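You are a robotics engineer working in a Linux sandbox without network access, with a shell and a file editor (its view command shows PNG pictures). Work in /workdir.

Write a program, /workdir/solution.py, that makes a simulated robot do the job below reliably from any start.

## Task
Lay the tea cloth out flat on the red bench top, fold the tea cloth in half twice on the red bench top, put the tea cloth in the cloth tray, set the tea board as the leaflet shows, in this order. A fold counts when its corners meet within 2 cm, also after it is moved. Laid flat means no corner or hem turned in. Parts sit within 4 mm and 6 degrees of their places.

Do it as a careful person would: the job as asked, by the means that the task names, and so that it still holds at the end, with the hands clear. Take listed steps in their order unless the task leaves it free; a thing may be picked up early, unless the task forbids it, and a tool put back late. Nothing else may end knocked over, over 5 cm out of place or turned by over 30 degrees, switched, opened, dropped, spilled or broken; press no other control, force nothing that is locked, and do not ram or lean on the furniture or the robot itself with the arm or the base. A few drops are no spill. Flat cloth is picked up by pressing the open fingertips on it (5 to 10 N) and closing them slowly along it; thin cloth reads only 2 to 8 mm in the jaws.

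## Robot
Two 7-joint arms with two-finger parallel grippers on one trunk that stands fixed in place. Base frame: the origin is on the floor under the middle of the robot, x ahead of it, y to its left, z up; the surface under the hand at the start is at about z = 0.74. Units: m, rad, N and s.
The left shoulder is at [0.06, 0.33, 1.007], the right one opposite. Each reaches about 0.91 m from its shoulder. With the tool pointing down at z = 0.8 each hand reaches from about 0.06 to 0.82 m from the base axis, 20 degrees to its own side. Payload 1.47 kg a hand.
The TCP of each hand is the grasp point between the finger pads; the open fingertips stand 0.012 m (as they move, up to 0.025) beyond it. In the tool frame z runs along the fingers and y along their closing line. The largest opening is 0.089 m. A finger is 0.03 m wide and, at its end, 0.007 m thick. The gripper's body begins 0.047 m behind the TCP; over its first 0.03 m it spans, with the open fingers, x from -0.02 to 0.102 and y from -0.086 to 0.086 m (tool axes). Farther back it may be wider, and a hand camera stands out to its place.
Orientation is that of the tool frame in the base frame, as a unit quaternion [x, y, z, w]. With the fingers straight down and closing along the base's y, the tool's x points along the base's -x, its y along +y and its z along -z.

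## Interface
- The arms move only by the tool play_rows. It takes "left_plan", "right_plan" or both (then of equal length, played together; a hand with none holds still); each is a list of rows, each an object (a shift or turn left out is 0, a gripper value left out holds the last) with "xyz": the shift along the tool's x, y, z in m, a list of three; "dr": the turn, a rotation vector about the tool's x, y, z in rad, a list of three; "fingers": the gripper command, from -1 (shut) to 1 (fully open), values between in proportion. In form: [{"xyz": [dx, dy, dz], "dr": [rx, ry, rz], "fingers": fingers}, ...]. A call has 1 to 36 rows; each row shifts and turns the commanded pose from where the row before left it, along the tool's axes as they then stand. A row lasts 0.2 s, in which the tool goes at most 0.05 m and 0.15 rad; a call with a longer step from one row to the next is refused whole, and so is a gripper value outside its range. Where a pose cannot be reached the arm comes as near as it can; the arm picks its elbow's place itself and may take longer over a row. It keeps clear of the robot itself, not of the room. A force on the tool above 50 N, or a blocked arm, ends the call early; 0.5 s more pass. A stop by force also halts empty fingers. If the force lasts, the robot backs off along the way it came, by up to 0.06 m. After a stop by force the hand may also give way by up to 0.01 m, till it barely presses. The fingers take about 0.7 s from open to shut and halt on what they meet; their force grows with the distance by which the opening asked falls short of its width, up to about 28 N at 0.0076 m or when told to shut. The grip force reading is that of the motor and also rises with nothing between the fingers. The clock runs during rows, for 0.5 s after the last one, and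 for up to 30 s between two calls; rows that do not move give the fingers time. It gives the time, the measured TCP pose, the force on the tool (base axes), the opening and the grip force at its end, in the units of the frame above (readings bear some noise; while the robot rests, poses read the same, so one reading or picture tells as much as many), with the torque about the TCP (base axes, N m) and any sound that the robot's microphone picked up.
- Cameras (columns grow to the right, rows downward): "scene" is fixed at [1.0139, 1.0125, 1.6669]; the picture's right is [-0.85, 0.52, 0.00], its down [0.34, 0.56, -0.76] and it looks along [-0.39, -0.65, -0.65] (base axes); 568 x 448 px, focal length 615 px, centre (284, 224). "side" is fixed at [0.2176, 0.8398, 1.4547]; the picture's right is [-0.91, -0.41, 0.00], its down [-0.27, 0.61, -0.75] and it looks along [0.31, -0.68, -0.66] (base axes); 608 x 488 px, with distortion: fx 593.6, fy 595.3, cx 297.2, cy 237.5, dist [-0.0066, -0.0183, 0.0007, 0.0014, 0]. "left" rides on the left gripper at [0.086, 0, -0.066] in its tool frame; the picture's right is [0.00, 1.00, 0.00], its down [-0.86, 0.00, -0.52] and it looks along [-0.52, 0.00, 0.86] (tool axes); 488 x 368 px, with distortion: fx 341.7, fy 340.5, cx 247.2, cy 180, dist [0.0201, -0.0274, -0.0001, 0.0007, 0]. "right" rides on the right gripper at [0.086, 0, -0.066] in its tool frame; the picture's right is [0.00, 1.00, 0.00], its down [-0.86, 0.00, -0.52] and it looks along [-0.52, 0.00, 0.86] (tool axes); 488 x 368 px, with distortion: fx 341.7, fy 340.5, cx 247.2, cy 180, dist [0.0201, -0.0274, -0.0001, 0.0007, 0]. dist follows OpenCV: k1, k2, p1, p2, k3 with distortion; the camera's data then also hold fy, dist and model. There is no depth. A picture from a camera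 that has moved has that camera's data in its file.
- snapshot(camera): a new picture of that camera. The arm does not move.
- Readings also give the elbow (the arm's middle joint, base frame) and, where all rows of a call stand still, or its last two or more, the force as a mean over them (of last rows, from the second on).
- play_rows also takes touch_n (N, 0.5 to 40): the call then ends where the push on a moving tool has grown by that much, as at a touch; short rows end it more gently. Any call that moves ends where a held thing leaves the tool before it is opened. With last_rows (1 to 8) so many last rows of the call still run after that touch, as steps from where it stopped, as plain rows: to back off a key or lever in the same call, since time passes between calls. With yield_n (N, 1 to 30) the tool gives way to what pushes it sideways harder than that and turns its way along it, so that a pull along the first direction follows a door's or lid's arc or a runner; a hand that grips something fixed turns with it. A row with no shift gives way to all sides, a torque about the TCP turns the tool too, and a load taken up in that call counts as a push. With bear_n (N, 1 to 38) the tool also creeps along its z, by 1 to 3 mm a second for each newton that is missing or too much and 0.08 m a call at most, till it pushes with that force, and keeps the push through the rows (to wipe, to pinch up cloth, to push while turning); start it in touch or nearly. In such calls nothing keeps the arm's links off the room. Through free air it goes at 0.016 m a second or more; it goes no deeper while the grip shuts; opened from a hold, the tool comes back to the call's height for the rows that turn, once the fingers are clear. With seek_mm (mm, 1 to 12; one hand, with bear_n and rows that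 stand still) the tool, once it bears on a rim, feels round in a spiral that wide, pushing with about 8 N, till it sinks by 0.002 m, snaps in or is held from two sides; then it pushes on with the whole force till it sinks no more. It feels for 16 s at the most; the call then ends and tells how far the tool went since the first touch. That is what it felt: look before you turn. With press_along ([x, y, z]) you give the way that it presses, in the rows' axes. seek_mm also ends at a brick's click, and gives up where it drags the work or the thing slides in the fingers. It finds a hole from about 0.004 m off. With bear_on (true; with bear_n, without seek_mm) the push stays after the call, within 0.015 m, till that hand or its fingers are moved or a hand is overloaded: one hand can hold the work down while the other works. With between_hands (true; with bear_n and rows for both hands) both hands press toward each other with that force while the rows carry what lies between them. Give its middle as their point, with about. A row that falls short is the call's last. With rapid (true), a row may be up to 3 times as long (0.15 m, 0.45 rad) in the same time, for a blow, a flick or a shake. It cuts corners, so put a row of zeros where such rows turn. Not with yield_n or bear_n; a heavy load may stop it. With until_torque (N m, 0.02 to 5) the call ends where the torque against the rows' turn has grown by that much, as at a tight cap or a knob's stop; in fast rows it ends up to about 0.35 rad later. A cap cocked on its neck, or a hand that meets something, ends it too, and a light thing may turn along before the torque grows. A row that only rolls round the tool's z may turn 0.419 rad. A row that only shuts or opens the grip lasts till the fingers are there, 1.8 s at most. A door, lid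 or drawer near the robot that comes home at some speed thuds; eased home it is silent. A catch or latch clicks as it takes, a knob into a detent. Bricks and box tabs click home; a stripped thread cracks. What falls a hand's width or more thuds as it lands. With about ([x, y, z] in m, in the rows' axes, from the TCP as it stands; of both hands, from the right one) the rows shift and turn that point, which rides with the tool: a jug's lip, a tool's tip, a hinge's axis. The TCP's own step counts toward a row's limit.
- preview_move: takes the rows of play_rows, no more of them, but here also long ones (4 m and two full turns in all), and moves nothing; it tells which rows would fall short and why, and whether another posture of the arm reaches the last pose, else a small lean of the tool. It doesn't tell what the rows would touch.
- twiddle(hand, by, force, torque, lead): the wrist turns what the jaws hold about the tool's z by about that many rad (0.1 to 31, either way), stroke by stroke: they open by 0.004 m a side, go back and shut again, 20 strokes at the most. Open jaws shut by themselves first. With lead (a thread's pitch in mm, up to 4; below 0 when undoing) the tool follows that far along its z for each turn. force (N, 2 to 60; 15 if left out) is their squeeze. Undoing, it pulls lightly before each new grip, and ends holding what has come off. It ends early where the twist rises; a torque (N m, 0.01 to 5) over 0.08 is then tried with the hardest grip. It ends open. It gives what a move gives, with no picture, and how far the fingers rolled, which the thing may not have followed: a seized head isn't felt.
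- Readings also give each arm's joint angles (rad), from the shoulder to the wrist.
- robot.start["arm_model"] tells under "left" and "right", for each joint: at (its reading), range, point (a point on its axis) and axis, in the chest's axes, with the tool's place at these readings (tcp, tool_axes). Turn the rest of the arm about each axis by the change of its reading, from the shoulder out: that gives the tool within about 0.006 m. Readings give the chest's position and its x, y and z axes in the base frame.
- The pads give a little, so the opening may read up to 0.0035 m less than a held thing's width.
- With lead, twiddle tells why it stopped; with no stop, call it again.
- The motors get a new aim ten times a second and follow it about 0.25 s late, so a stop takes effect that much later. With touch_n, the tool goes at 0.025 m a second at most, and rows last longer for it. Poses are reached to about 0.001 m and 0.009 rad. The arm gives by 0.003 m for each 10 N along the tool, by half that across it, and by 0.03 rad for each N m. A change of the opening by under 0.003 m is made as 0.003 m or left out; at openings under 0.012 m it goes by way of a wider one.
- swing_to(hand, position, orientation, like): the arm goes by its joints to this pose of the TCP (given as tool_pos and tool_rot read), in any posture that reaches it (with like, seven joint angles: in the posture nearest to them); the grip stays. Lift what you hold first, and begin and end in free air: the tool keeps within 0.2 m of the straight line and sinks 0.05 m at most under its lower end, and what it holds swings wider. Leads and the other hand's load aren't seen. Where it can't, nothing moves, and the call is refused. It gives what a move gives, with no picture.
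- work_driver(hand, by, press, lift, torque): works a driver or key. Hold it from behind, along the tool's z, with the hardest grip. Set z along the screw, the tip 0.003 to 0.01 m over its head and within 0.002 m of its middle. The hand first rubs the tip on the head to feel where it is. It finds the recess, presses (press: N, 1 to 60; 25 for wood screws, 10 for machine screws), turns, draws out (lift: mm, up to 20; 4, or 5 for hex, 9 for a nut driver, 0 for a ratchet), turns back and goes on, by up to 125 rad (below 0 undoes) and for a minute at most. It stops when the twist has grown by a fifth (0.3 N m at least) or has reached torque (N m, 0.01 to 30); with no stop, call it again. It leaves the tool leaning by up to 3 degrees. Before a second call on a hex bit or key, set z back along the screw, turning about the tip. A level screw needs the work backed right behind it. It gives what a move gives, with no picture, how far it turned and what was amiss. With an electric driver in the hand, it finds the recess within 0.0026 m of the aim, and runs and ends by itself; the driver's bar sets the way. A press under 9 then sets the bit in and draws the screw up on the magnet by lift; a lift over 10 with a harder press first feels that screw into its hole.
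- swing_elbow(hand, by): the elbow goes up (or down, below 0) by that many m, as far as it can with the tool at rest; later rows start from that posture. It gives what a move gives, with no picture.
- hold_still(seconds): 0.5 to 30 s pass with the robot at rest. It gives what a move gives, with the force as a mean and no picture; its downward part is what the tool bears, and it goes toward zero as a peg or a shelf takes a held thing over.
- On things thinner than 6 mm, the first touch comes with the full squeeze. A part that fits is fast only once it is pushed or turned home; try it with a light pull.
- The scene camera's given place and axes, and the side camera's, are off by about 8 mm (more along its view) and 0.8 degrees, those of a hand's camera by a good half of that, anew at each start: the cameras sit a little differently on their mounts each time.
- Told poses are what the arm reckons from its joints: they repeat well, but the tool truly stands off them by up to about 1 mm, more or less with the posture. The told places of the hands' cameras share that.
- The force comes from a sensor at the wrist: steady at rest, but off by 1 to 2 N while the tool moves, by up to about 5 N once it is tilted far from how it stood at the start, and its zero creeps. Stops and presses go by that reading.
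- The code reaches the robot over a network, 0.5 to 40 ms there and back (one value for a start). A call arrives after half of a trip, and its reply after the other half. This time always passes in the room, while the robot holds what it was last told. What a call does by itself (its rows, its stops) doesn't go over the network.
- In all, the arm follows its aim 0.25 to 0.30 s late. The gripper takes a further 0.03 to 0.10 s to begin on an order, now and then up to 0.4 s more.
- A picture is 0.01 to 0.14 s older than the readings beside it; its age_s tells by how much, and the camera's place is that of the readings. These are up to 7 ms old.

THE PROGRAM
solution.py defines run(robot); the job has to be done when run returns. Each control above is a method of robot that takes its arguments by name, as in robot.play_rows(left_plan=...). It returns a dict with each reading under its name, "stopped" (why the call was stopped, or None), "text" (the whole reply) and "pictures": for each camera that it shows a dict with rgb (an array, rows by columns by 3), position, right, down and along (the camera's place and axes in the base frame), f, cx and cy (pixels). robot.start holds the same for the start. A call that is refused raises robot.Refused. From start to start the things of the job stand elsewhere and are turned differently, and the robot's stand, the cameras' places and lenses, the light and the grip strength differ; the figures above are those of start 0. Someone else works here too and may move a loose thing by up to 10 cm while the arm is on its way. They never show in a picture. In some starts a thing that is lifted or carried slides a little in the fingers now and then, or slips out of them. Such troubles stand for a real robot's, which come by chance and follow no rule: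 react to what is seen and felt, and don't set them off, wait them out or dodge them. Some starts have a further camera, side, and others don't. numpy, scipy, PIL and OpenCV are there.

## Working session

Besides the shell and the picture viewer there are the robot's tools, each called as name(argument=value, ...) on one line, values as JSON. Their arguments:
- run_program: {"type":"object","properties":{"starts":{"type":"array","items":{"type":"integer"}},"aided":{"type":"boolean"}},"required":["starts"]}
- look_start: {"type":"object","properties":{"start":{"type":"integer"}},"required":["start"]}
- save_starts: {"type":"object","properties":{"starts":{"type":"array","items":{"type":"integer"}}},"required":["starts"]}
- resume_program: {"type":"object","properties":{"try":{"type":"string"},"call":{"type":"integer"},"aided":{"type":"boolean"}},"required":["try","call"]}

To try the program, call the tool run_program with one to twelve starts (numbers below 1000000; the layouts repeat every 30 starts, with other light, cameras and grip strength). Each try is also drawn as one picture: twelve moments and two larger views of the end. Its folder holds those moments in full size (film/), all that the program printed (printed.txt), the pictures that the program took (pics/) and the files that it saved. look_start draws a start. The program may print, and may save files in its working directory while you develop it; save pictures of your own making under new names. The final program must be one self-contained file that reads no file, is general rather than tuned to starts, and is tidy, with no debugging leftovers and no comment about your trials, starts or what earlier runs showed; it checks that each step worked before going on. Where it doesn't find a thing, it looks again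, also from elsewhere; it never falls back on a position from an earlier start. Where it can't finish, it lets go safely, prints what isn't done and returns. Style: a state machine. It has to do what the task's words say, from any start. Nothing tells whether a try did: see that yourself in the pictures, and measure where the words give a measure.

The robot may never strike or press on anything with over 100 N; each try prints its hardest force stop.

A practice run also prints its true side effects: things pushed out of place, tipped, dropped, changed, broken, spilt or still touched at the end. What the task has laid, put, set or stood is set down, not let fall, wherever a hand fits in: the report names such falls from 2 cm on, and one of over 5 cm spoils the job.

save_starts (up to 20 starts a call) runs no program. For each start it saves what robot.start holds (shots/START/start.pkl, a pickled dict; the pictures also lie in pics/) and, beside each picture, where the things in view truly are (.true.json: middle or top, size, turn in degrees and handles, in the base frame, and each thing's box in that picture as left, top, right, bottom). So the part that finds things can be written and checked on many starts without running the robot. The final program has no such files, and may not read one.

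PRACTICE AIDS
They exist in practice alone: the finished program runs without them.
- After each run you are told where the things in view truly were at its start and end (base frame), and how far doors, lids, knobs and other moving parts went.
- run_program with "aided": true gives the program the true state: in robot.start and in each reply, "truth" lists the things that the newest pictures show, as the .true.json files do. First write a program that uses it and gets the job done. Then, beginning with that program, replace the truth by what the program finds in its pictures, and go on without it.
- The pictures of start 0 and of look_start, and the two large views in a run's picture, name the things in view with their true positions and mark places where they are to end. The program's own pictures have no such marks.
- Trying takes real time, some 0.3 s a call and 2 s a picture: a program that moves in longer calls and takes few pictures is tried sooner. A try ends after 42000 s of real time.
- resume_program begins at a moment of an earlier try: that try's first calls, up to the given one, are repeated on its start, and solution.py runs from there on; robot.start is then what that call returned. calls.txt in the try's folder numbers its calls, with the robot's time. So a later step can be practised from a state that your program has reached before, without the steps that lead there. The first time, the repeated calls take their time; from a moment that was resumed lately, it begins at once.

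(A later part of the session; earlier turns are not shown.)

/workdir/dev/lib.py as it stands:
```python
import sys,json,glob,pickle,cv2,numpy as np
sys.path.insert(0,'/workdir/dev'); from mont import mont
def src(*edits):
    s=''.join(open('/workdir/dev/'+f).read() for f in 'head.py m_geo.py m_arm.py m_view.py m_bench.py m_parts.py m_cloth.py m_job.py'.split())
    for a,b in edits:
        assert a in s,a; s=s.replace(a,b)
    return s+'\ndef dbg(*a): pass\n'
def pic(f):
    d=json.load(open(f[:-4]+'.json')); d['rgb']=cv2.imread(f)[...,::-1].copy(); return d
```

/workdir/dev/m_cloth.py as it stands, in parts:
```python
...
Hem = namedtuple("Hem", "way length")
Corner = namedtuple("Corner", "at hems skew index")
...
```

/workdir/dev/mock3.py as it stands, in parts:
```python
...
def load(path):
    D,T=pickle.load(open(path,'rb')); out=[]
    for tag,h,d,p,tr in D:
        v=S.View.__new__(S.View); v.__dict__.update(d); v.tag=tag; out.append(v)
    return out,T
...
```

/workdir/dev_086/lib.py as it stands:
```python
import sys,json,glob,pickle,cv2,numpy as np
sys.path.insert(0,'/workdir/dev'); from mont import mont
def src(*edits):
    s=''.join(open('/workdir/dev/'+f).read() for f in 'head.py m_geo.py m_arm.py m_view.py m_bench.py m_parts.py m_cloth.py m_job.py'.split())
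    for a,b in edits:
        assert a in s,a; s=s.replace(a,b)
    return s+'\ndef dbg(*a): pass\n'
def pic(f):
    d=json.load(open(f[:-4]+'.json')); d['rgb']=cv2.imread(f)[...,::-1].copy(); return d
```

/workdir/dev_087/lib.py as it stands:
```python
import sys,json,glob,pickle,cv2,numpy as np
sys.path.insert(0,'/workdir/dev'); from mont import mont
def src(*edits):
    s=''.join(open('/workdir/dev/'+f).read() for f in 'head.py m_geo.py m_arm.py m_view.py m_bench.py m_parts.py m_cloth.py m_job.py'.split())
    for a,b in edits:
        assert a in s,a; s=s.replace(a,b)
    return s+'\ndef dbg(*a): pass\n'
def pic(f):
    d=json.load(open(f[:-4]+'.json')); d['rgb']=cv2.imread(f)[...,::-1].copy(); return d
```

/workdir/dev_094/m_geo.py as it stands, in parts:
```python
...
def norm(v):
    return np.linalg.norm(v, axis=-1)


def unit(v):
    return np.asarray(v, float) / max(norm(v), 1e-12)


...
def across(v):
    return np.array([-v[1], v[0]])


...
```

View /workdir/view/a.png

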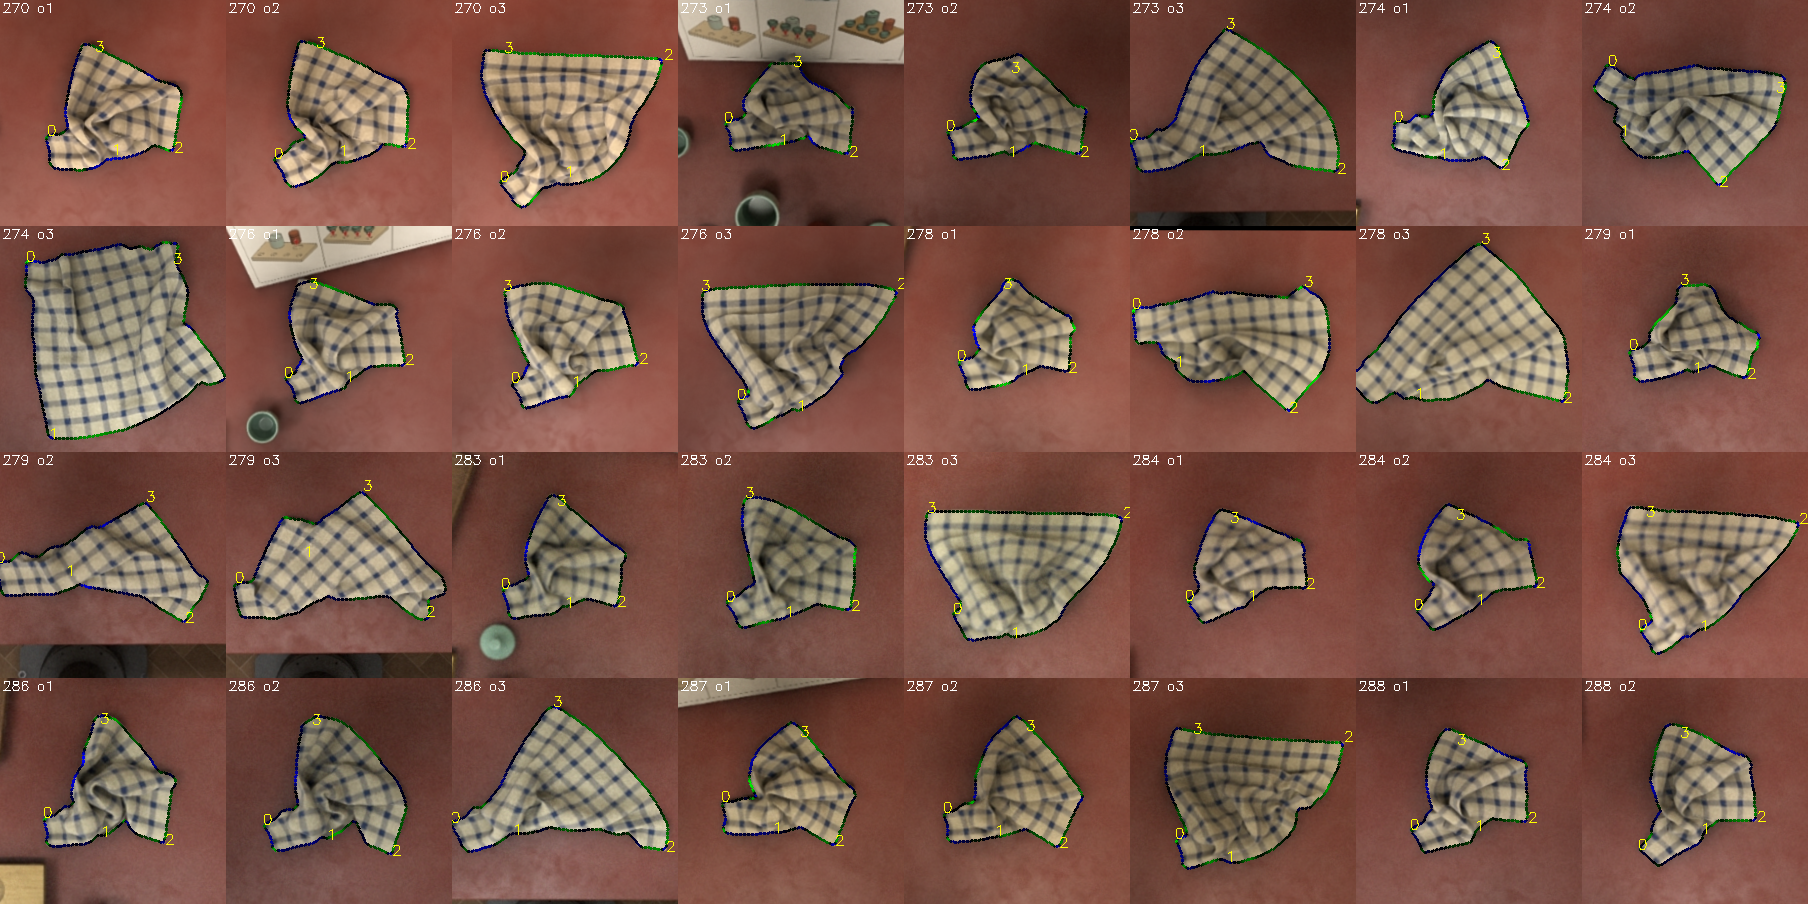

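```bash
cd /workdir; cat > dev/pairfit.py <<'Q'
import sys; sys.path.insert(0,'/workdir/dev')
from lib import *
exec(src())
D=pickle.load(open('/tmp/pairs.pkl','rb'))
rows=[]
for n,(d,k,edge,grain,cs,share,C,centre) in enumerate(D):
    cs=[Corner(a,[Hem(*h) for h in H],s,i) for a,H,s,i in cs]; N=len(edge)
    for p,q in permutations(cs,2):
        m=(q.index-p.index)%N; idx=(p.index+np.arange(m+1))%N; path=edge[idx]; L=norm(q.at-p.at)
        if not(len(path)<185 and .09<L<.32): continue
        sag=(path-p.at)@across(unit(q.at-p.at))
        ip,iq=[np.argmin(norm(C[:,:2]-c.at)) for c in(p,q)]; dp,dq=norm(C[ip,:2]-p.at),norm(C[iq,:2]-q.at)
        good=(ip-iq)%2==1 and dp<.04 and dq<.04
        out=[grain[(c.index+s*np.arange(5,22))%N].mean() for c,s in((p,-1),(q,1))]; inn=[grain[(c.index+s*np.arange(5,22))%N].mean() for c,s in((p,1),(q,-1))]
        F=dict(skew=p.skew+q.skew,sagin=sag.max(),sagout=-sag.min(),straight=sum(min(h.length,.1) for h in p.hems+q.hems),L=L,path=m*.002,
               grain=grain[idx[5:-5]].mean(),gin=sum(inn),gout=sum(out),ginmin=min(inn),long=max(m*.002-.29,0))
        old=0.2*F['skew']+3*F['sagin']-F['straight']+9*(len(path)>=165 or L<=.11)
        rows.append((n,good,old,F,(ip,iq,dp,dq)))
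n=np.array([r[0] for r in rows]); y=np.array([r[1] for r in rows],float); fresh=np.array([D[i][1]<=2 and D[i][5]<.36 for i in n]); share=np.array([D[i][5] for i in n])
def top(score,sel):
    ok=[(y[n==i][np.argmax(score[n==i])],y[n==i].max()) for i in np.unique(n[sel])]; return '%d/%d(%d)'%(*np.sum(ok,0),len(ok))
groups=(fresh,~fresh&(share<.6),share>=.6)
print('old',[top(-np.array([r[2] for r in rows]),g) for g in groups])
def fit(keys):
    X=np.array([[r[3][k] for k in keys] for r in rows]); s=X.std(0); Z=np.c_[(X-X.mean(0))/s,np.ones(len(X))]
    w=optimize.minimize(lambda w:(np.logaddexp(0,Z@w)-y*(Z@w)).sum()+w[:-1]@w[:-1],np.zeros(Z.shape[1])); sc=Z@w.x
    print('%.0f'%w.fun,[top(sc,g) for g in groups],dict(zip(keys,np.round(w.x[:-1]/s,1).tolist())),'b %.2f'%(w.x[-1]-X.mean(0)/s@w.x[:-1])); return sc
fit(['skew','sagin','straight']); fit(['skew','sagin','straight','grain']); fit(['skew','sagin','straight','grain','gout']); fit(['skew','sagin','straight','grain','gout','L','long']); sc=fit(list(rows[0][3]))
for lo,hi in((-9,-2),(-2,-1),(-1,0),(0,1),(1,2),(2,9)): s=(sc>lo)&(sc<=hi); print(lo,hi,s.sum(),y[s].mean().round(2))
Q
python3 dev/pairfit.py
```

```text
old ['38/52(62)', '59/101(146)', '50/66(68)']
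894 ['29/52(62)', '48/101(146)', '56/66(68)'] {'skew': -0.8, 'sagin': 22.8, 'straight': 3.4} b -1.64
885 ['24/52(62)', '50/101(146)', '45/66(68)'] {'skew': -0.8, 'sagin': 24.5, 'straight': 2.6, 'grain': 3.0} b -1.46
884 ['24/52(62)', '54/101(146)', '49/66(68)'] {'skew': -0.8, 'sagin': 24.7, 'straight': 2.6, 'grain': 3.1, 'gout': -0.3} b -1.46
822 ['27/52(62)', '63/101(146)', '46/66(68)'] {'skew': -0.8, 'sagin': 18.0, 'straight': -1.2, 'grain': 2.8, 'gout': -0.3, 'L': 10.2, 'long': -42.7} b -2.22
813 ['34/52(62)', '66/101(146)', '48/66(68)'] {'skew': -0.8, 'sagin': 18.9, 'sagout': 0.2, 'straight': -1.7, 'L': 11.1, 'path': -1.0, 'grain': 2.8, 'gin': -2.3, 'gout': -0.2, 'ginmin': 4.9, 'long': -40.9} b -1.73
-9 -2 205 0.1
-2 -1 444 0.16
-1 0 619 0.37
0 1 210 0.65
1 2 7 1.0
2 9 0 nan/workdir/dev/pairfit.py:29: RuntimeWarning: Mean of empty slice.
  for lo,hi in((-9,-2),(-2,-1),(-1,0),(0,1),(1,2),(2,9)): s=(sc>lo)&(sc<=hi); print(lo,hi,s.sum(),y[s].mean().round(2))
numpy/_core/_methods.py:144: RuntimeWarning: invalid value encountered in scalar divide
  ret = ret.dtype.type(ret / rcount)
```

```bash
cd /workdir; cat dev/mk.sh; wc dev/m_*.py dev/head.py dev/x_dbg.py dev/e30.py; cat dev/head.py; cat dev/m_geo.py; cat dev/m_arm.py
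```

```text
#!/bin/bash
cd /workdir/dev; cat head.py m_geo.py m_arm.py m_view.py m_bench.py m_parts.py m_cloth.py m_job.py x_dbg.py "$@" > ../solution.py; python3 -m py_compile ../solution.py && rm -rf ../__pycache__
python3 /workdir/dev/names.py
   138    743   6943 dev/m_arm.py
   347   2619  21006 dev/m_bench.py
   795   5445  44369 dev/m_cloth.py
   147    779   5512 dev/m_geo.py
   221    963   9481 dev/m_job.py
   269   1881  15510 dev/m_parts.py
   101    622   5110 dev/m_view.py
    11     92    773 dev/head.py
   147   1243   9934 dev/x_dbg.py
     1     13    109 dev/e30.py
  2177  14400 118747 total
import numpy as np, cv2, json, pickle, os, sys
from collections import Counter, namedtuple
from contextlib import contextmanager, suppress
from itertools import chain, permutations, product
from scipy import ndimage, optimize, spatial
from scipy.spatial.transform import Rotation as Rot
START = int(os.getcwd().split('start')[-1].split('_')[0]) if 'start' in os.getcwd() else 0
_log = open('log.txt', 'a') if 'runs' in os.getcwd() else sys.stdout
def log(*a): print(' '.join(str(x) for x in a).replace(', ', ' ').replace(' 0.', ' .').replace('[0.', '[.').replace('-0.', '-.').replace('np.float64', ''), file=_log, flush=True)
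np.set_printoptions(precision=3, suppress=True, linewidth=200)
def truth(rep, name): return [t for t in rep.get('truth', []) if t['name'] == name]
PI = np.pi
HANDS = ("left", "right")
OTHER = {"left": "right", "right": "left"}
SIDE = {"left": 1.0, "right": -1.0}
SHOULDER = {"left": np.array([0.06, 0.33, 1.007]), "right": np.array([0.06, -0.33, 1.007])}
BENCH_Z = 0.74
OPEN = 0.089
UPPER_ARM, FOREARM = 0.298, 0.351
CAMERA_AT = np.array([0.086, 0.0, -0.066])
CAMERA_AXES = np.array([[0, 1, 0], [-0.855, 0, -0.518], [-0.518, 0, 0.855]]).T
CAMERA_TILT = 0.545
HAND_BALLS = np.array([  # x, y, z in the tool frame and radius
    [0, 0, 0.005, 0.022], [0, 0.03, -0.055, 0.04], [0, -0.03, -0.055, 0.04], [0, 0, -0.11, 0.058],
    [-0.03, 0, -0.11, 0.035], [0.088, 0, -0.072, 0.03], [0, 0, -0.18, 0.05], [0, 0, -0.25, 0.06]])


class Trouble(Exception):
    """A step did not come out as it should."""


def wrap(angle):
    return (angle + PI) % (2 * PI) - PI


def norm(v):
    return np.linalg.norm(v, axis=-1)


def unit(v):
    return np.asarray(v, float) / max(norm(v), 1e-12)


def heading(angle):
    return np.array([np.cos(angle), np.sin(angle)])


def angle_of(v):
    return float(np.arctan2(v[1], v[0]))


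def across(v):
    return np.array([-v[1], v[0]])


def turned(v, angle):
    return np.asarray(v, float) @ np.array([heading(angle), across(heading(angle))])


def above(xy, height):
    return np.array([xy[0], xy[1], BENCH_Z + height])


def tip_length(width):
    """How far the fingertips stand beyond the TCP at an opening."""
    return np.sqrt(0.055 ** 2 - (width / 2 - 0.009) ** 2) - 0.030


def finger_command(width):
    return float(np.clip(2 * width / OPEN - 1, -1, 1))


# A pose is [x, y, z, yaw, lean x, lean y]. The hand's camera looks along the yaw, the
# jaws close across it, and the lean is the way in which the fingers tip from straight down.

def rotation(pose):
    lean = Rot.from_rotvec([pose[5], -pose[4], 0]).as_matrix()
    return lean @ Rot.from_euler("z", pose[3]).as_matrix() @ np.diag([-1.0, 1.0, -1.0])


def easy_yaw(hand, point):
    """The yaw at which the last joint stands in the middle of its range."""
    return angle_of(point[:2] - SHOULDER[hand][:2]) + PI


def twist(hand, point, yaw):
    return wrap(yaw - easy_yaw(hand, point))


def flange_of(hand, pose):
    """Where the last joint is, seen from the shoulder."""
    return pose[:3] - 0.2467 * rotation(pose)[:, 2] - SHOULDER[hand]


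def wrist_distance(hand, pose):
    z, flange = rotation(pose)[:, 2], flange_of(hand, pose)
    return norm(flange - 0.076 * unit(flange - z * (flange @ z)))


def reach(hand, xy):
    return norm(np.asarray(xy)[..., :2] - SHOULDER[hand][:2])


def pose_at(hand, point, yaw, lean=(0, 0), beyond=0.0):
    """The pose with the spot `beyond` the TCP at a point, leaning outward if the reach needs it."""
    point = np.asarray(point, float)
    outward = unit(point[:2] - SHOULDER[hand][:2])
    for extra in np.arange(0, 0.9, 0.01):
        pose = np.r_[point, yaw, np.add(lean, extra * outward)]
        pose[:3] -= beyond * rotation(pose)[:, 2]
        if wrist_distance(hand, pose) < 0.636:
            break
    return pose


def view_pose(target, distance, yaw, tilt=CAMERA_TILT, hand=None):
    """The pose that aims a hand's camera at a target. The full tilt looks straight down; with
    the hand named, it looks as much aslant as keeps the wrist in reach and away from the shoulder."""
    outward = unit(target[:2] - SHOULDER[hand][:2]) if hand else 0
    for extra in sorted(np.arange(-0.6, 0.9, 0.02), key=abs):
        pose = np.r_[0, 0, 0, yaw, extra * outward - tilt * heading(yaw)]
        pose[:3] = target - rotation(pose) @ (CAMERA_AT + distance * CAMERA_AXES[:, 2])
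        if not hand or wrist_distance(hand, pose) < 0.63 and norm(flange_of(hand, pose)[:2]) > 0.28:
            break
    return pose


def hand_shape(width):
    """Balls that cover the hand at an opening: x, y, z in the tool frame and radius."""
    finger = [(x, y, z, radius) for x in (-0.01, 0, 0.01)
              for y, z, radius in ((0.0035, tip_length(width) - 0.004, 0.005), (0.005, 0.003, 0.006), (0.009, -0.018, 0.009))]
    finger += [(0, 0.018, -0.042, 0.017), (0, 0.02, -0.065, 0.022)]
    return np.array([(x, side * (width / 2 + y), z, radius) for x, y, z, radius in finger for side in (-1, 1)]
                    + [(0, 0, -0.085, 0.038), (0.05, 0, -0.073, 0.025), (0.085, 0, -0.073, 0.026), (0, 0, -0.13, 0.06), (0, 0, -0.2, 0.06)])


def placed(poses, shape):
    return np.array([pose[:3] + shape[:, :3] @ rotation(pose).T for pose in poses])


def arm_balls(hand, pose, elbow=None):
    """The centres and radii of balls that cover an arm. An elbow that isn't given points upward."""
    R, shoulder = rotation(pose), SHOULDER[hand]
    centres = pose[:3] + HAND_BALLS[:, :3] @ R.T
    inward = unit(shoulder - centres[-1])
    wrist = centres[-1] + 0.076 * unit(inward - R[:, 2] * (inward @ R[:, 2]))
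    if elbow is None:
        way, length = unit(wrist - shoulder), norm(wrist - shoulder)
        along = np.clip((UPPER_ARM ** 2 - FOREARM ** 2 + length ** 2) / (2 * length), -UPPER_ARM, UPPER_ARM)
        elbow = shoulder + along * way + np.sqrt(UPPER_ARM ** 2 - along ** 2) * unit([0, 0, 1] - way * way[2])
    links = np.vstack([np.linspace(wrist, elbow, 7), np.linspace(elbow, shoulder, 5)[1:]])
    return np.vstack([centres, links]), np.r_[HAND_BALLS[:, 3], np.full(len(links), 0.062)]


def arm_gap(poses):
    """The room between the two arms."""
    (a, ra), (b, rb) = (arm_balls(hand, poses[hand]) for hand in HANDS)
    return (norm(a[:, None] - b[None]) - ra[:, None] - rb[None]).min()
HOME = {"left": np.array([0.44, 0.45, 1.1, PI, 0, 0]), "right": np.array([0.5, -0.27, 1.1, PI, 0, 0])}


class Arms:
    """Moves both arms through lists of poses and keeps the last readings."""

    def __init__(self, robot):
        self.robot = robot
        self.last = robot.start
        self.mounts = {hand: np.zeros(6) for hand in HANDS}
        self.rest = {"left": pose_at("left", [0.42, 0.58, 1.08], PI), "right": pose_at("right", [0.5, -0.35, 1.08], PI)}

    def pose(self, hand):
        R = Rot.from_quat(self.last[hand + "_tool_rot"]).as_matrix()
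        lean = unit(R[:2, 2]) * np.arctan2(norm(R[:2, 2]), -R[2, 2])
        level = Rot.from_rotvec([lean[1], -lean[0], 0]).as_matrix().T @ R
        return np.r_[self.last[hand + "_tool_pos"], angle_of(-level[:, 0]), lean]

    def width(self, hand):
        return self.last[hand + "_width"]

    def tip(self, hand):
        pose = self.pose(hand)
        return pose[:3] + tip_length(self.width(hand)) * rotation(pose)[:, 2]

    def call(self, control, **arguments):
        try:
            self.last = control(**arguments)
        except self.robot.Refused as refusal:
            raise Trouble("a call was refused: %s" % refusal) from None
        return self.last["stopped"]

    def play(self, plans, **options):
        return self.call(self.robot.play_rows, **{hand + "_plan": rows for hand, rows in plans.items()}, **options)

    def rows(self, ways, step, turn):
        tracks = {}
        for hand, way in ways.items():
            track = np.vstack([self.pose(hand), way])
            track[:, 3] = [easy_yaw(hand, p) + twist(hand, p, p[3]) for p in track]
            tracks[hand] = track
        legs = np.diff(np.array(list(tracks.values())), axis=1)
        counts = np.ceil(np.maximum(norm(legs[..., :3]) / step, norm(legs[..., 3:]) / turn).max(0) + 1e-6).astype(int)
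        plans = {}
        for hand, track in tracks.items():
            poses = np.vstack([track[:1]] + [np.linspace(track[i], track[i + 1], n + 1)[1:] for i, n in enumerate(counts)])
            turns = [rotation(p) for p in poses]
            plans[hand] = [{"xyz": (turns[i].T @ (poses[i + 1, :3] - poses[i, :3])).tolist(),
                            "dr": Rot.from_matrix(turns[i].T @ turns[i + 1]).as_rotvec().tolist()}
                           for i in range(len(poses) - 1)]
        return plans

    def move(self, ways, step=0.045, turn=0.13, width=None, **options):
        """Takes each hand through its poses. Returns why it stopped if options allow a stop."""
        ways = {hand: np.array([pose_at(hand, p[:3], p[3], p[4:]) for p in np.atleast_2d(way)]) for hand, way in ways.items()}
        if step <= 0.005:
            self.wait(0.5)
        plans = self.rows(ways, step, turn)
        if width is not None:
            for rows in plans.values():
                rows[0]["fingers"] = finger_command(width)
        for first in range(0, len(next(iter(plans.values()))), 36):
            stopped = self.play({hand: rows[first:first + 36] for hand, rows in plans.items()}, **options)
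            if stopped and options:
                return stopped
            if stopped:
                raise Trouble("a move was stopped: " + str(stopped))
        for hand, way in ways.items():
            if norm(self.pose(hand)[:3] - way[-1, :3]) > 0.015:
                log("SHORT", hand, way[-1], self.pose(hand), self.last[hand + "_joint angles"])
                raise Trouble("the %s hand fell short" % hand)
        return None

    def shift(self, hands, by, **options):
        return self.move({hand: self.pose(hand) + np.r_[by, 0, 0, 0] for hand in hands}, **options)

    def nudge(self, steps, **options):
        """Shifts each hand by its steps from where it was last told to be, as while it presses on something."""
        return self.play({hand: [{"xyz": (rotation(self.pose(hand)).T @ step).tolist()} for step in own]
                          for hand, own in steps.items()}, **options)

    def grip(self, hands, width):
        self.play({hand: [{"fingers": finger_command(width)}] for hand in hands})

    def wait(self, seconds):
        self.call(self.robot.hold_still, seconds=seconds)

    def swing(self, hand, pose):
        """Goes to a pose by the joints, into the posture with the elbow up and the wrist untwisted."""
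        bearing = easy_yaw(hand, pose) - PI
        like = [-SIDE[hand] * bearing, -0.3, 0, 2.0, 0, 1.4, 0]
        self.call(self.robot.swing_to, hand=hand, position=pose[:3].tolist(), like=like,
                  orientation=Rot.from_matrix(rotation(pose)).as_quat().tolist())

    def askew(self, hand):
        """Whether an elbow has wandered aside."""
        return abs(self.last[hand + "_joint angles"][2]) > 0.5 or self.last[hand + "_elbow"][2] < SHOULDER[hand][2] + 0.2

    def halfway(self, hand):
        """A pose on the way to the place of rest that keeps the wrist away from the shoulder."""
        pose = self.pose(hand)
        middle = (pose + self.rest[hand]) / 2
        middle[:2] += unit(middle[:2] - SHOULDER[hand][:2]) * max(0.44 - reach(hand, middle), 0)
        middle[3] = easy_yaw(hand, middle) + (twist(hand, pose, pose[3]) + twist(hand, self.rest[hand], PI)) / 2
        return middle

    def park(self, hands):
        """Takes hands that are in free air to their places of rest, and brings back their elbows.
        The right elbow comes back first, as a wall may stand on its side."""
        ways = {hand: [self.halfway(hand), self.rest[hand]] for hand in hands
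                if norm(self.pose(hand)[:3] - self.rest[hand][:3]) > 0.01 and not (hand == "right" and self.askew(hand))}
        if ways:
            self.move(ways)
        for hand in filter(self.askew, hands):
            dbg(log, "straighten", hand, np.array(self.last[hand + "_joint angles"][:3]), self.pose(hand)[:3])
            if hand == "right" and arm_gap({hand: HOME[hand], "left": self.pose("left")}) > 0.1:
                self.swing(hand, HOME[hand])
                self.move({hand: self.rest[hand]})
            else:
                self.swing(hand, self.rest[hand])

    def untangle(self):
        """Frees arms that have run into each other or to the end of a joint."""
        for hand in 2 * HANDS:
            with suppress(Trouble):
                self.shift([hand], [0, 0, 0.05], step=0.02, rapid=False)
            with suppress(Trouble):
                self.shift([hand], 0.1 * unit(HOME[hand][:3] - self.pose(hand)[:3]), step=0.02, rapid=False)
        for hand in 2 * HANDS:
            with suppress(Trouble):
                self.swing(hand, HOME[hand])

    def view(self, hand, settle=0.5):
        self.wait(settle)
        self.shot = self.robot.snapshot(camera=hand)
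        view = View(self.shot["pictures"][hand], self.width(hand), self.mounts[hand])
        view.hide(*arm_balls(OTHER[hand], self.pose(OTHER[hand]), np.array(self.last[OTHER[hand] + "_elbow"])))
        return view
```

```bash
cd /workdir; cat dev/m_job.py; cat dev/x_dbg.py; cat dev/e30.py
```

```text
class Job:
    """The state machine. Each state is a method that returns the name of the next one."""

    STEPS = ("lay the cloth flat", "fold the cloth twice", "put the cloth in the tray", "set the tea board")
    STATES = {  # how often a state may be entered, and the state that follows if it goes wrong
        "wake": (3, "wake"), "clear": (30, "survey"), "survey": (20, "survey"), "shift_heap": (4, "survey"),
        "judge": (150, "survey"), "slide_heap": (20, "judge"), "draw_hem": (30, "judge"), "lay_anew": (30, "judge"),
        "tow": (70, "judge"), "smooth": (50, "judge"), "take_up": (9, "judge"), "hang": (36, "judge"), "open_kite": (30, "judge"),
        "fold": (7, "judge"), "stow": (7, "survey"), "judge_tray": (10, "survey"), "set_board": (40, "survey")}
    MEANS = {  # from how large a share of the cloth on which means are tried in turn, while none gets it further
        0.8: "smooth tow smooth tow tow smooth tow tow smooth lay_anew smooth tow tow smooth",
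        0.6: "lay_anew tow tow tow tow lay_anew draw_hem lay_anew",
        0.0: "lay_anew draw_hem lay_anew draw_hem"}

    def __init__(self, robot):
        self.arms = Arms(robot)
        self.bench = Bench(self.arms)
        self.parts = Parts(self.arms, self.bench)
        self.spreader = Spreader(self.arms, self.bench)
        self.folder = Folder(self.arms, self.bench)
        self.done, self.tries = 0, Counter()
        self.cloth_at = self.sight = self.holder = self.length = None
        self.start_afresh(0.0)

    def start_afresh(self, share):
        """Forgets which means were tried, as the cloth lies in a new way."""
        self.best_share, self.lately, self.towed = share, Counter(), []

    def work(self):
        state = "wake"
        state = dbg(restore, self, state)
        while state:
            dbg(enter, self, state)
            most, fallback = self.STATES[state]
            self.tries[state] += 1
            self.lately[state] += 1
            if self.tries[state] > most:
                break
            try:
                state = getattr(self, state)()
            except (Trouble, ValueError) as trouble:
                print("%s: %s" % (state, trouble))
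                dbg(trouble_log, self, trouble)
                self.let_go()
                state = fallback
        self.let_go()
        if self.done < len(self.STEPS):
            print("Not done: " + ", ".join(self.STEPS[self.done:]))

    def let_go(self):
        """Frees both hands and takes them to their places of rest."""
        for _ in range(3):
            try:
                if self.bench.zone is not None:
                    self.spreader.let_go()
                self.arms.park(HANDS)
                return
            except Trouble as trouble:
                dbg(log, "TROUBLE in let_go", trouble)
                print("letting go: %s" % trouble)
                self.arms.untangle()

    def wake(self):
        for hand in HANDS:
            self.arms.swing(hand, HOME[hand])
        self.bench.survey()
        self.bench.calibrate()
        self.bench.choose_zone()
        dbg(log, "zone", self.bench.zone, "near", self.bench.near, "far", self.bench.far, "parts", len(self.bench.loose))
        return "clear"

    def survey(self):
        self.bench.survey()
        return "set_board" if self.done >= 3 else "clear"

    def clear(self):
        """Moves one part out of the way of the cloth."""
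        bench = self.bench

        def cost(places):
            return (norm(places - part.at) + 0.4 * (reach("left", places) > 0.68) + 9 * (bench.tray.distance(places) < 0.1)
                    + np.where(bench.out_of_way(places) > 0.012, 0, np.inf))

        blocking = sorted((part for part in bench.loose if bench.out_of_way(part.at) < 0), key=lambda part: -bench.out_of_way(part.at))
        for part in blocking:
            if self.parts.move_aside(part, cost):
                return "clear"
        for hand in HANDS:
            self.parts.retire(hand)
        self.cloth_at = bench.heap_middle()
        if self.cloth_at is None:
            return "judge_tray"
        bench.clutter &= ~bench.heap
        hidden = len(bench.loose) < len(SEATS) and not self.tries["judge"] and not self.tries["shift_heap"]
        return "shift_heap" if hidden or blocking and self.tries["shift_heap"] < 3 else "judge"

    def shift_heap(self):
        """Takes the cloth off parts that it hides or hems in."""
        sight = self.spreader.look("left", self.cloth_at, 0.45)
        self.arms.park(["left"])
        self.spreader.shift_heap(sight)
        return "survey"

    def judge(self):
        """Looks how the cloth lies, and picks the means to get it flat."""
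        sight = self.sight = self.spreader.look("left", self.cloth_at, 0.53)
        self.arms.park(["left"])
        self.cloth_at, share = sight.centre, sight.open_share()
        if self.done == 2 and sight.is_stack():
            return "stow"
        if share > self.best_share + 0.03:
            self.start_afresh(share)
        if norm(sight.centre - self.bench.zone) > TOW_RANGE + 0.02 and self.lately["slide_heap"] < 2:
            return "slide_heap"
        self.done = int(sight.is_flat())
        if self.done:
            return "fold"
        hem = sight.best_hem()
        barred = {"smooth": sight.cuts.max() > 0.07,
                  "lay_anew": not hem or self.spreader.hem_grips([corner.at for corner in hem], sight.centre, 0.008)[0] > 2.5}
        due = Counter()
        for state in next(means for least, means in self.MEANS.items() if share > least).split():
            due[state] += 1
            if self.lately[state] < due[state] and not barred.get(state):
                return state
        return "take_up"

    def slide_heap(self):
        if self.spreader.slide_heap(self.sight):
            self.cloth_at = self.bench.zone
        return "judge"

    def draw_hem(self):
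        if self.spreader.draw_hem(self.sight):
            self.cloth_at = self.bench.zone
        return "judge"

    def tow(self):
        way = self.spreader.tow(self.sight, self.towed)
        if way is not None:
            self.towed.append(way)
            self.cloth_at = self.bench.zone
        return "judge"

    def take_up(self):
        self.start_afresh(0.0)
        self.done, self.length, self.cloth_at = 0, 0.0, self.bench.zone
        self.holder = self.spreader.take_up(self.sight, 2.4 * self.tries["take_up"])
        return "hang"

    def hang(self):
        """Passes the cloth from hand to hand by its lowest tip, till it hangs from a corner."""
        tip = self.spreader.hanging_tip(self.holder, 0.43 if self.length else 0.35)
        self.length = -tip[2]
        if self.length > 0.315:
            return "open_kite"
        self.holder = self.spreader.take_tip(self.holder, tip)
        return "hang"

    def open_kite(self):
        before = self.lately["open_kite"] - 1
        if before == 3:
            raise Trouble("the cloth does not open from this corner")
        opened = self.spreader.open_kite(self.holder, self.length, PI * (before % 2), 0.1 if before < 2 else 0)
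        return "judge" if opened else "open_kite"

    def lay_anew(self):
        self.cloth_at = self.bench.zone
        self.spreader.lay_anew([corner.at for corner in self.sight.best_hem()], self.sight.centre)
        return "judge"

    def smooth(self):
        self.spreader.smooth(self.sight, self.lately["smooth"] > 1)
        return "judge"

    def fold(self):
        self.start_afresh(0.0)
        self.cloth_at = self.folder.fold_second(self.folder.fold_first(self.sight))
        sight = self.folder.look("left", self.cloth_at, 0.35, 0.008)
        dbg(corner_shots, self, sight, "bench")
        if not sight.is_stack():
            raise Trouble("the folds are not clean")
        self.done = 2
        return "stow"

    def stow(self):
        self.bench.find_tray()
        sight = self.folder.look("left", self.cloth_at, 0.35, 0.008)
        self.cloth_at = sight.centre
        if not sight.is_stack():
            raise Trouble("the folds are not clean")
        self.folder.stow(sight)
        return "judge_tray"

    def judge_tray(self):
        """Looks whether the cloth lies in the tray as it was folded; if not, it is taken out again."""
        tray = self.bench.tray
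        self.sight = self.folder.look("left", tray.centre, 0.35, 0.013, tray)
        dbg(corner_shots, self, self.sight, "tray")
        self.arms.park(["left"])
        if self.done < 2 or not self.sight.is_stack() or tray.distance(self.sight.edge).max() > 0:
            return "take_up"
        self.done = 3
        return "survey"

    def set_board(self):
        """Checks the board, and brings the next part of the leaflet nearer to it or sets it."""
        bench = self.bench
        view = self.parts.review_board()
        seat = next((seat for seat in SEATS if seat not in bench.seated), None)
        if seat is None:
            self.done = 4
            return None
        bench.loose = [part for part in bench.loose if not part.base]
        bench.loose += self.parts.strays(view, seat)
        parts = sorted((part for part in bench.loose if part.kind is seat.kind), key=lambda part: (-part.base, norm(part.at - bench.board.centre)))
        if not parts:
            raise Trouble("the %s is not in view" % seat.kind.name)
        if not self.parts.bring_near(parts[0], seat):
            self.parts.seat(parts[0], seat)
        return "set_board"
NAME = {'tasting cup': 'cup', 'brewing pot': 'pot', 'tea strainer': 'strainer', 'pot lid': 'lid', 'leaf caddy': 'caddy'}
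def dbg(f, *args): return f(*args)
def save_o(im):
    save_o.n += 1; cv2.imwrite('o%02d.png' % save_o.n, im)
save_o.n = 0
def cl(a):
    t = truth(a.shot, 'tea cloth')
    if t: log('   cloth', np.array(t[0]['own_corners']).tolist(), 'open', t[0]['lies_open'], 'top', t[0]['top_z'])
    return np.array(t[0]['own_corners']) if t else None
def st(a, tag, hs=HANDS):
    l = a.last
    log('  ', tag, *[f"| {h[0]} {a.tip(h)} w{l[h+'_width']}" for h in hs], (l['stopped'] or '')[:20])
def scene(a):
    a.shot = a.robot.snapshot(camera='scene'); return cl(a)
def true_part(a, kind, at):
    T = [t for t in a.shot.get('truth', []) if NAME.get(t['name']) == kind.name]
    return min(T, key=lambda t: norm(np.array(t['centre'][:2]) - at)) if T else None
def part_error(a, part, tag, fresh=False):
    if fresh: save_o(a.view('left' if a.pose('left')[2] < 1 else 'right').rgb[..., ::-1])
    t = true_part(a, part.kind, part.at)
    if not fresh and (not t or norm(part.at - t['centre'][:2]) < 0.002): return
    log(' ', part.kind.name, part.at, tag, t and (np.round(1000 * (part.at - t['centre'][:2]), 1), t['tilt'], t['foot_top_z']), 't', a.last['time'])
def held_error(a, part, at):
    v = a.view('left'); t = true_part(a, part.kind, at); save_o(v.rgb[..., ::-1])
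    pickle.dump((v.__dict__, part.kind.name, at, a.pose('left'), a.shot.get('truth')), open('held%02d.pkl' % save_o.n, 'wb'))
    log('   held', t and (np.round(1000 * (t['centre'][:2] - at), 1), t['tilt'], t['foot_top_z']), 'q', np.round(a.last['left_joint angles'], 1))
def show_sight(self, v, s, G):
    a = self.arms; t = truth(a.shot, 'tea cloth'); C = np.array(t[0]['own_corners']) if t else None
    pickle.dump((v.__dict__, G.low, t), open('sight%02d.pkl' % (save_o.n + 1), 'wb'))
    im = v.plan(G, BENCH_Z + 0.002)[0][::-1, ::-1, ::-1].copy()
    def px(p): return tuple(np.round(np.array(G.shape) - 1 - (p[:2] - G.low) / G.cell).astype(int)[::-1].tolist())
    for k in s.corners:
        for e, l in k.hems: cv2.line(im, px(k.at), px(k.at + e * l), (0, 255, 0) if k.skew < 0.22 else (255, 128, 0), 1)
    if C is not None:
        for k, q in enumerate(C): cv2.circle(im, px(q), 4, (0, 255, 255), 1); cv2.putText(im, str(k), px(q + 0.005), 0, 0.5, (0, 255, 255), 1)
        t = truth(a.shot, 'tea cloth')[0]
        cv2.putText(im, 'open %.2f top %.3f A %.2f' % (t['lies_open'], t['top_z'], s.area / .295 ** 2), (5, 390), 0, 0.6, (0, 255, 255), 1)
    mm = lambda x: np.round(1000 * np.asarray(x)).astype(int)
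    save_o(im); log('  o%d' % save_o.n, 'sides', mm(s.sides), 'area %.3f' % (s.area / .295 ** 2), 'cuts', mm(s.cuts), 'dent', mm(s.dent()), 'true', C is not None and (t['lies_open'], mm(norm(C - np.roll(C, 1, 0))), mm(norm(C[:2] - C[2:]))))
    if C is not None and norm(C - C[0]).max() < 0.08: spread(a, '     ')
def check_tip(self, views, tip):
    a = self.arms; t = truth(a.shot, 'tea cloth'); C = np.array(t[0]['own_corners']) if t else None
    check_tip.n += 1
    pickle.dump(([(v.__dict__, p) for v, p in views], tip, C, self.bench.zone), open('tip%d.pkl' % check_tip.n, 'wb'))
    if C is None or tip is None: return tip
    p = views[-1][1]; C = (C - hung_at(p, np.zeros(3))) @ Rot.from_euler('z', p[3]).as_matrix(); c = C[np.argmin(norm(C - tip))]; log('tip', tip, 'err', tip - c, 'depths', np.sort(-C[:, 2]))
    return tip
check_tip.n = 0
def pick_pairs(self, sight, pairs):
    t = truth(self.arms.shot, 'tea cloth') if hasattr(self.arms, 'shot') else None
    if not t: return pairs
    C = np.array(t[0]['own_corners'])[:, :2]
    if FIRST_PAIR and not pick_pairs.__dict__.get('n'):
        pick_pairs.n = 1; want = FIRST_PAIR[START % len(FIRST_PAIR)]
        pair = [min(sight.corners, key=lambda c: norm(c.at - C[k])) for k in want]
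        if all(norm(c.at - C[k]) < 0.035 for c, k in zip(pair, want)): pairs = [tuple(pair)] + pairs
    log('pairs', [['%d/%d' % (np.argmin(norm(C - c.at)), 1000 * norm(C - c.at).min()) for c in p] for p in pairs])
    return pairs
FIRST_PAIR = None
def stow_depth(d): return d
def fold_path(path, length): return path
def variant():
    f = '/workdir/dev/variant.txt'; n = int(open(f).read())
    if 'runs' in os.getcwd(): open(f, 'w').write(str(n + 1))
    log('variant', n); return n
def spread(a, tag=''):
    t = truth(a.shot, 'tea cloth')
    if not t: return log(tag, 'not seen')
    C = np.array(t[0]['own_corners']); D = C[:, None] - C[None]
    log(tag, 'max2d %.0f max3d %.0f' % (1000 * norm(D[..., :2]).max(), 1000 * norm(D).max()), np.round(1000 * (C - [*C.mean(0)[:2], .74])).astype(int).tolist(), 'top', t[0]['top_z'])
def side_shot(a, h, tag=''):
    v = a.view(h); spread(a, tag); save_o(cv2.resize(v.rgb[:300, 60:428, ::-1], (400, 326)))
def top_shot(a, h, p, tag='', d=0.3):
    a.move({h: view_pose(above(p, 0), d, PI, hand=h)}, width=OPEN); v = a.view(h); spread(a, tag)
    G = Grid(np.asarray(p) - 0.13, np.asarray(p) + 0.13, 0.0008); im = v.plan(G, BENCH_Z + 0.005)[0][::-1, ::-1, ::-1].copy()
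    for t in truth(a.shot, 'tea cloth'):
        for k, q in enumerate(np.array(t['own_corners'])):
            q = v.ground(v.project(q), BENCH_Z + 0.005); px = tuple(np.round(np.array(G.shape) - 1 - (q[:2] - G.low) / G.cell).astype(int)[::-1].tolist())
            cv2.circle(im, px, 2, (0, 255, 255), -1); cv2.putText(im, str(k), (px[0] + 3, px[1] - 3), 0, 0.4, (0, 255, 255), 1)
    save_o(im); return v
def scene_spread(a, tag):
    a.shot = a.robot.snapshot(camera='scene'); spread(a, tag)
def trouble_log(job, e):
    a = job.arms; log('TROUBLE', e, a.pose('left')[:3], a.pose('right')[:3], 'call', a.robot.n)
    if not isinstance(e, Trouble):
        import traceback; log(traceback.format_exc()[-700:])
def save_board(P, v):
    pickle.dump((v.__dict__, tuple(P.bench.board), P.arms.shot.get('truth')), open('board%02d.pkl' % len(P.bench.seated), 'wb'))
def corner_shots(job, sight, tag):
    a = job.arms; t = truth(a.shot, 'tea cloth')
    if not t or not CORNER_SHOTS: return
    C = np.array(t[0]['own_corners']); c = sight.quad[np.argmin(norm(sight.quad - C.mean(0)[:2]))]; out = []
    for turn in (0, 0.6, -0.6):
        yaw = angle_of(sight.centre - c) + turn; p = view_pose(above(c, 0.008), 0.17, yaw, -0.2 if turn else 0.3)
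        if in_reach('left', p) and job.bench.gaps([p], OPEN)[0] > 0.02:
            a.move({'left': [a.pose('left') * [1, 1, 0, 1, 1, 1] + [0, 0, 1, 0, 0, 0], p * [1, 1, 0, 1, 1, 1] + [0, 0, 1, 0, 0, 0], p]}); v = a.view('left'); out.append((v.__dict__, truth(a.shot, 'tea cloth')))
    a.move({'left': a.pose('left') * [1, 1, 0, 1, 1, 1] + [0, 0, 1.03, 0, 0, 0]})
    pickle.dump((out, sight.quad, C), open('corner_%s%02d.pkl' % (tag, save_o.n), 'wb'))
class Counted:
    """Counts the calls, so that the log names resume points."""
    def __init__(self, robot): self.robot, self.start, self.Refused, self.n = robot, robot.start, robot.Refused, 0
    def __getattr__(self, name):
        def call(**k):
            self.n += 1
            r = getattr(self.robot, name)(**k)
            if 'right_elbow' in r and r['right_elbow'][1] < -0.47: log('ELBOW', self.n, np.array(r['right_elbow']), np.array(r['right_joint angles'][:3]), np.array(r['right_tool_pos']))
            return r
        return call
def flat_state(x):
    if isinstance(x, Part): return ('Part', x.kind.name, x.at, x.base)
    if isinstance(x, Box): return ('Box',) + tuple(x)
    if isinstance(x, list): return [flat_state(y) for y in x]
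    if isinstance(x, dict): return {SEATS.index(k): flat_state(y) for k, y in x.items()}
    return x
def full_state(x):
    if isinstance(x, list): return [full_state(y) for y in x]
    if isinstance(x, dict): return {SEATS[k]: full_state(y) for k, y in x.items()}
    if isinstance(x, tuple) and x[0] == 'Part': return Part([k for k in KINDS if k.name == x[1]][0], *x[2:])
    if isinstance(x, tuple) and x[0] == 'Box': return Box(*x[1:])
    return x
def enter(job, state):
    import time
    a = job.arms; log('>', state, 'call', a.robot.n, 't', a.last['time'], 'wall', int(time.time() - enter.t0))
    keep = {k: v for k, v in job.__dict__.items() if isinstance(v, (str, int, float, np.ndarray, dict))}
    pickle.dump((state, a.robot.n, a.mounts, a.rest, {k: flat_state(v) for k, v in job.bench.__dict__.items() if k != 'arms'}, keep), open('state%.1f.pkl' % a.last['time'], 'wb'))
    if state in STOP_AT or a.last['time'] - enter.__dict__.setdefault('s0', a.last['time']) > CAP: raise SystemExit
import time, glob
enter.t0 = time.time(); log('clock', time.strftime('%H:%M:%S'))
def restore(job, state):
    t = job.arms.last['time']
    if t < 1: return state
    F = sorted(glob.glob('/workdir/runs/*_start%d/state*.pkl' % START), key=lambda f: (round(abs(float(f.split('state')[-1][:-4]) - t), 1), f))
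    state, job.arms.robot.n, job.arms.mounts, job.arms.rest, B, keep = pickle.load(open(F[0], 'rb')); log('restored', F[0], t)
    job.bench.__dict__.update({k: full_state(v) for k, v in B.items()}); job.__dict__.update(keep); job.tries = Counter(take_up=1); job.lately = Counter(); job.bench.seated = job.bench.seated or {}
    global STOP_AT; STOP_AT = RESUMED_STOP
    return RESUME.get(state, state)
def run(robot):
    try: Job(Counted(robot)).work()
    except SystemExit: pass
    except Exception:
        import traceback; log(traceback.format_exc()[-900:])
def stow_profile(to_go, h, l): return h, l
def stow_moves(self, poses, to_go): self.arms.move({'left': poses[1:]}, step=0.02)
def right_shot(a, p, tag, yaw=1.0, d=0.3):
    a.move({'right': view_pose(above(p, 0.01), d, yaw, -0.45, 'right')}, width=OPEN); v = a.view('right'); spread(a, tag)
    c = v.project(above(p, 0.01)).astype(int).clip([130, 100], [358, 268]); save_o(cv2.resize(v.rgb[c[1] - 100:c[1] + 100, c[0] - 130:c[0] + 130, ::-1], (520, 400), interpolation=cv2.INTER_CUBIC))
def tow_sides(b): return range(4)
STOP_AT, RESUME, CAP, CORNER_SHOTS, RESUMED_STOP = (), {'fold': 'judge'}, 1150, False, ('survey', 'take_up')
```

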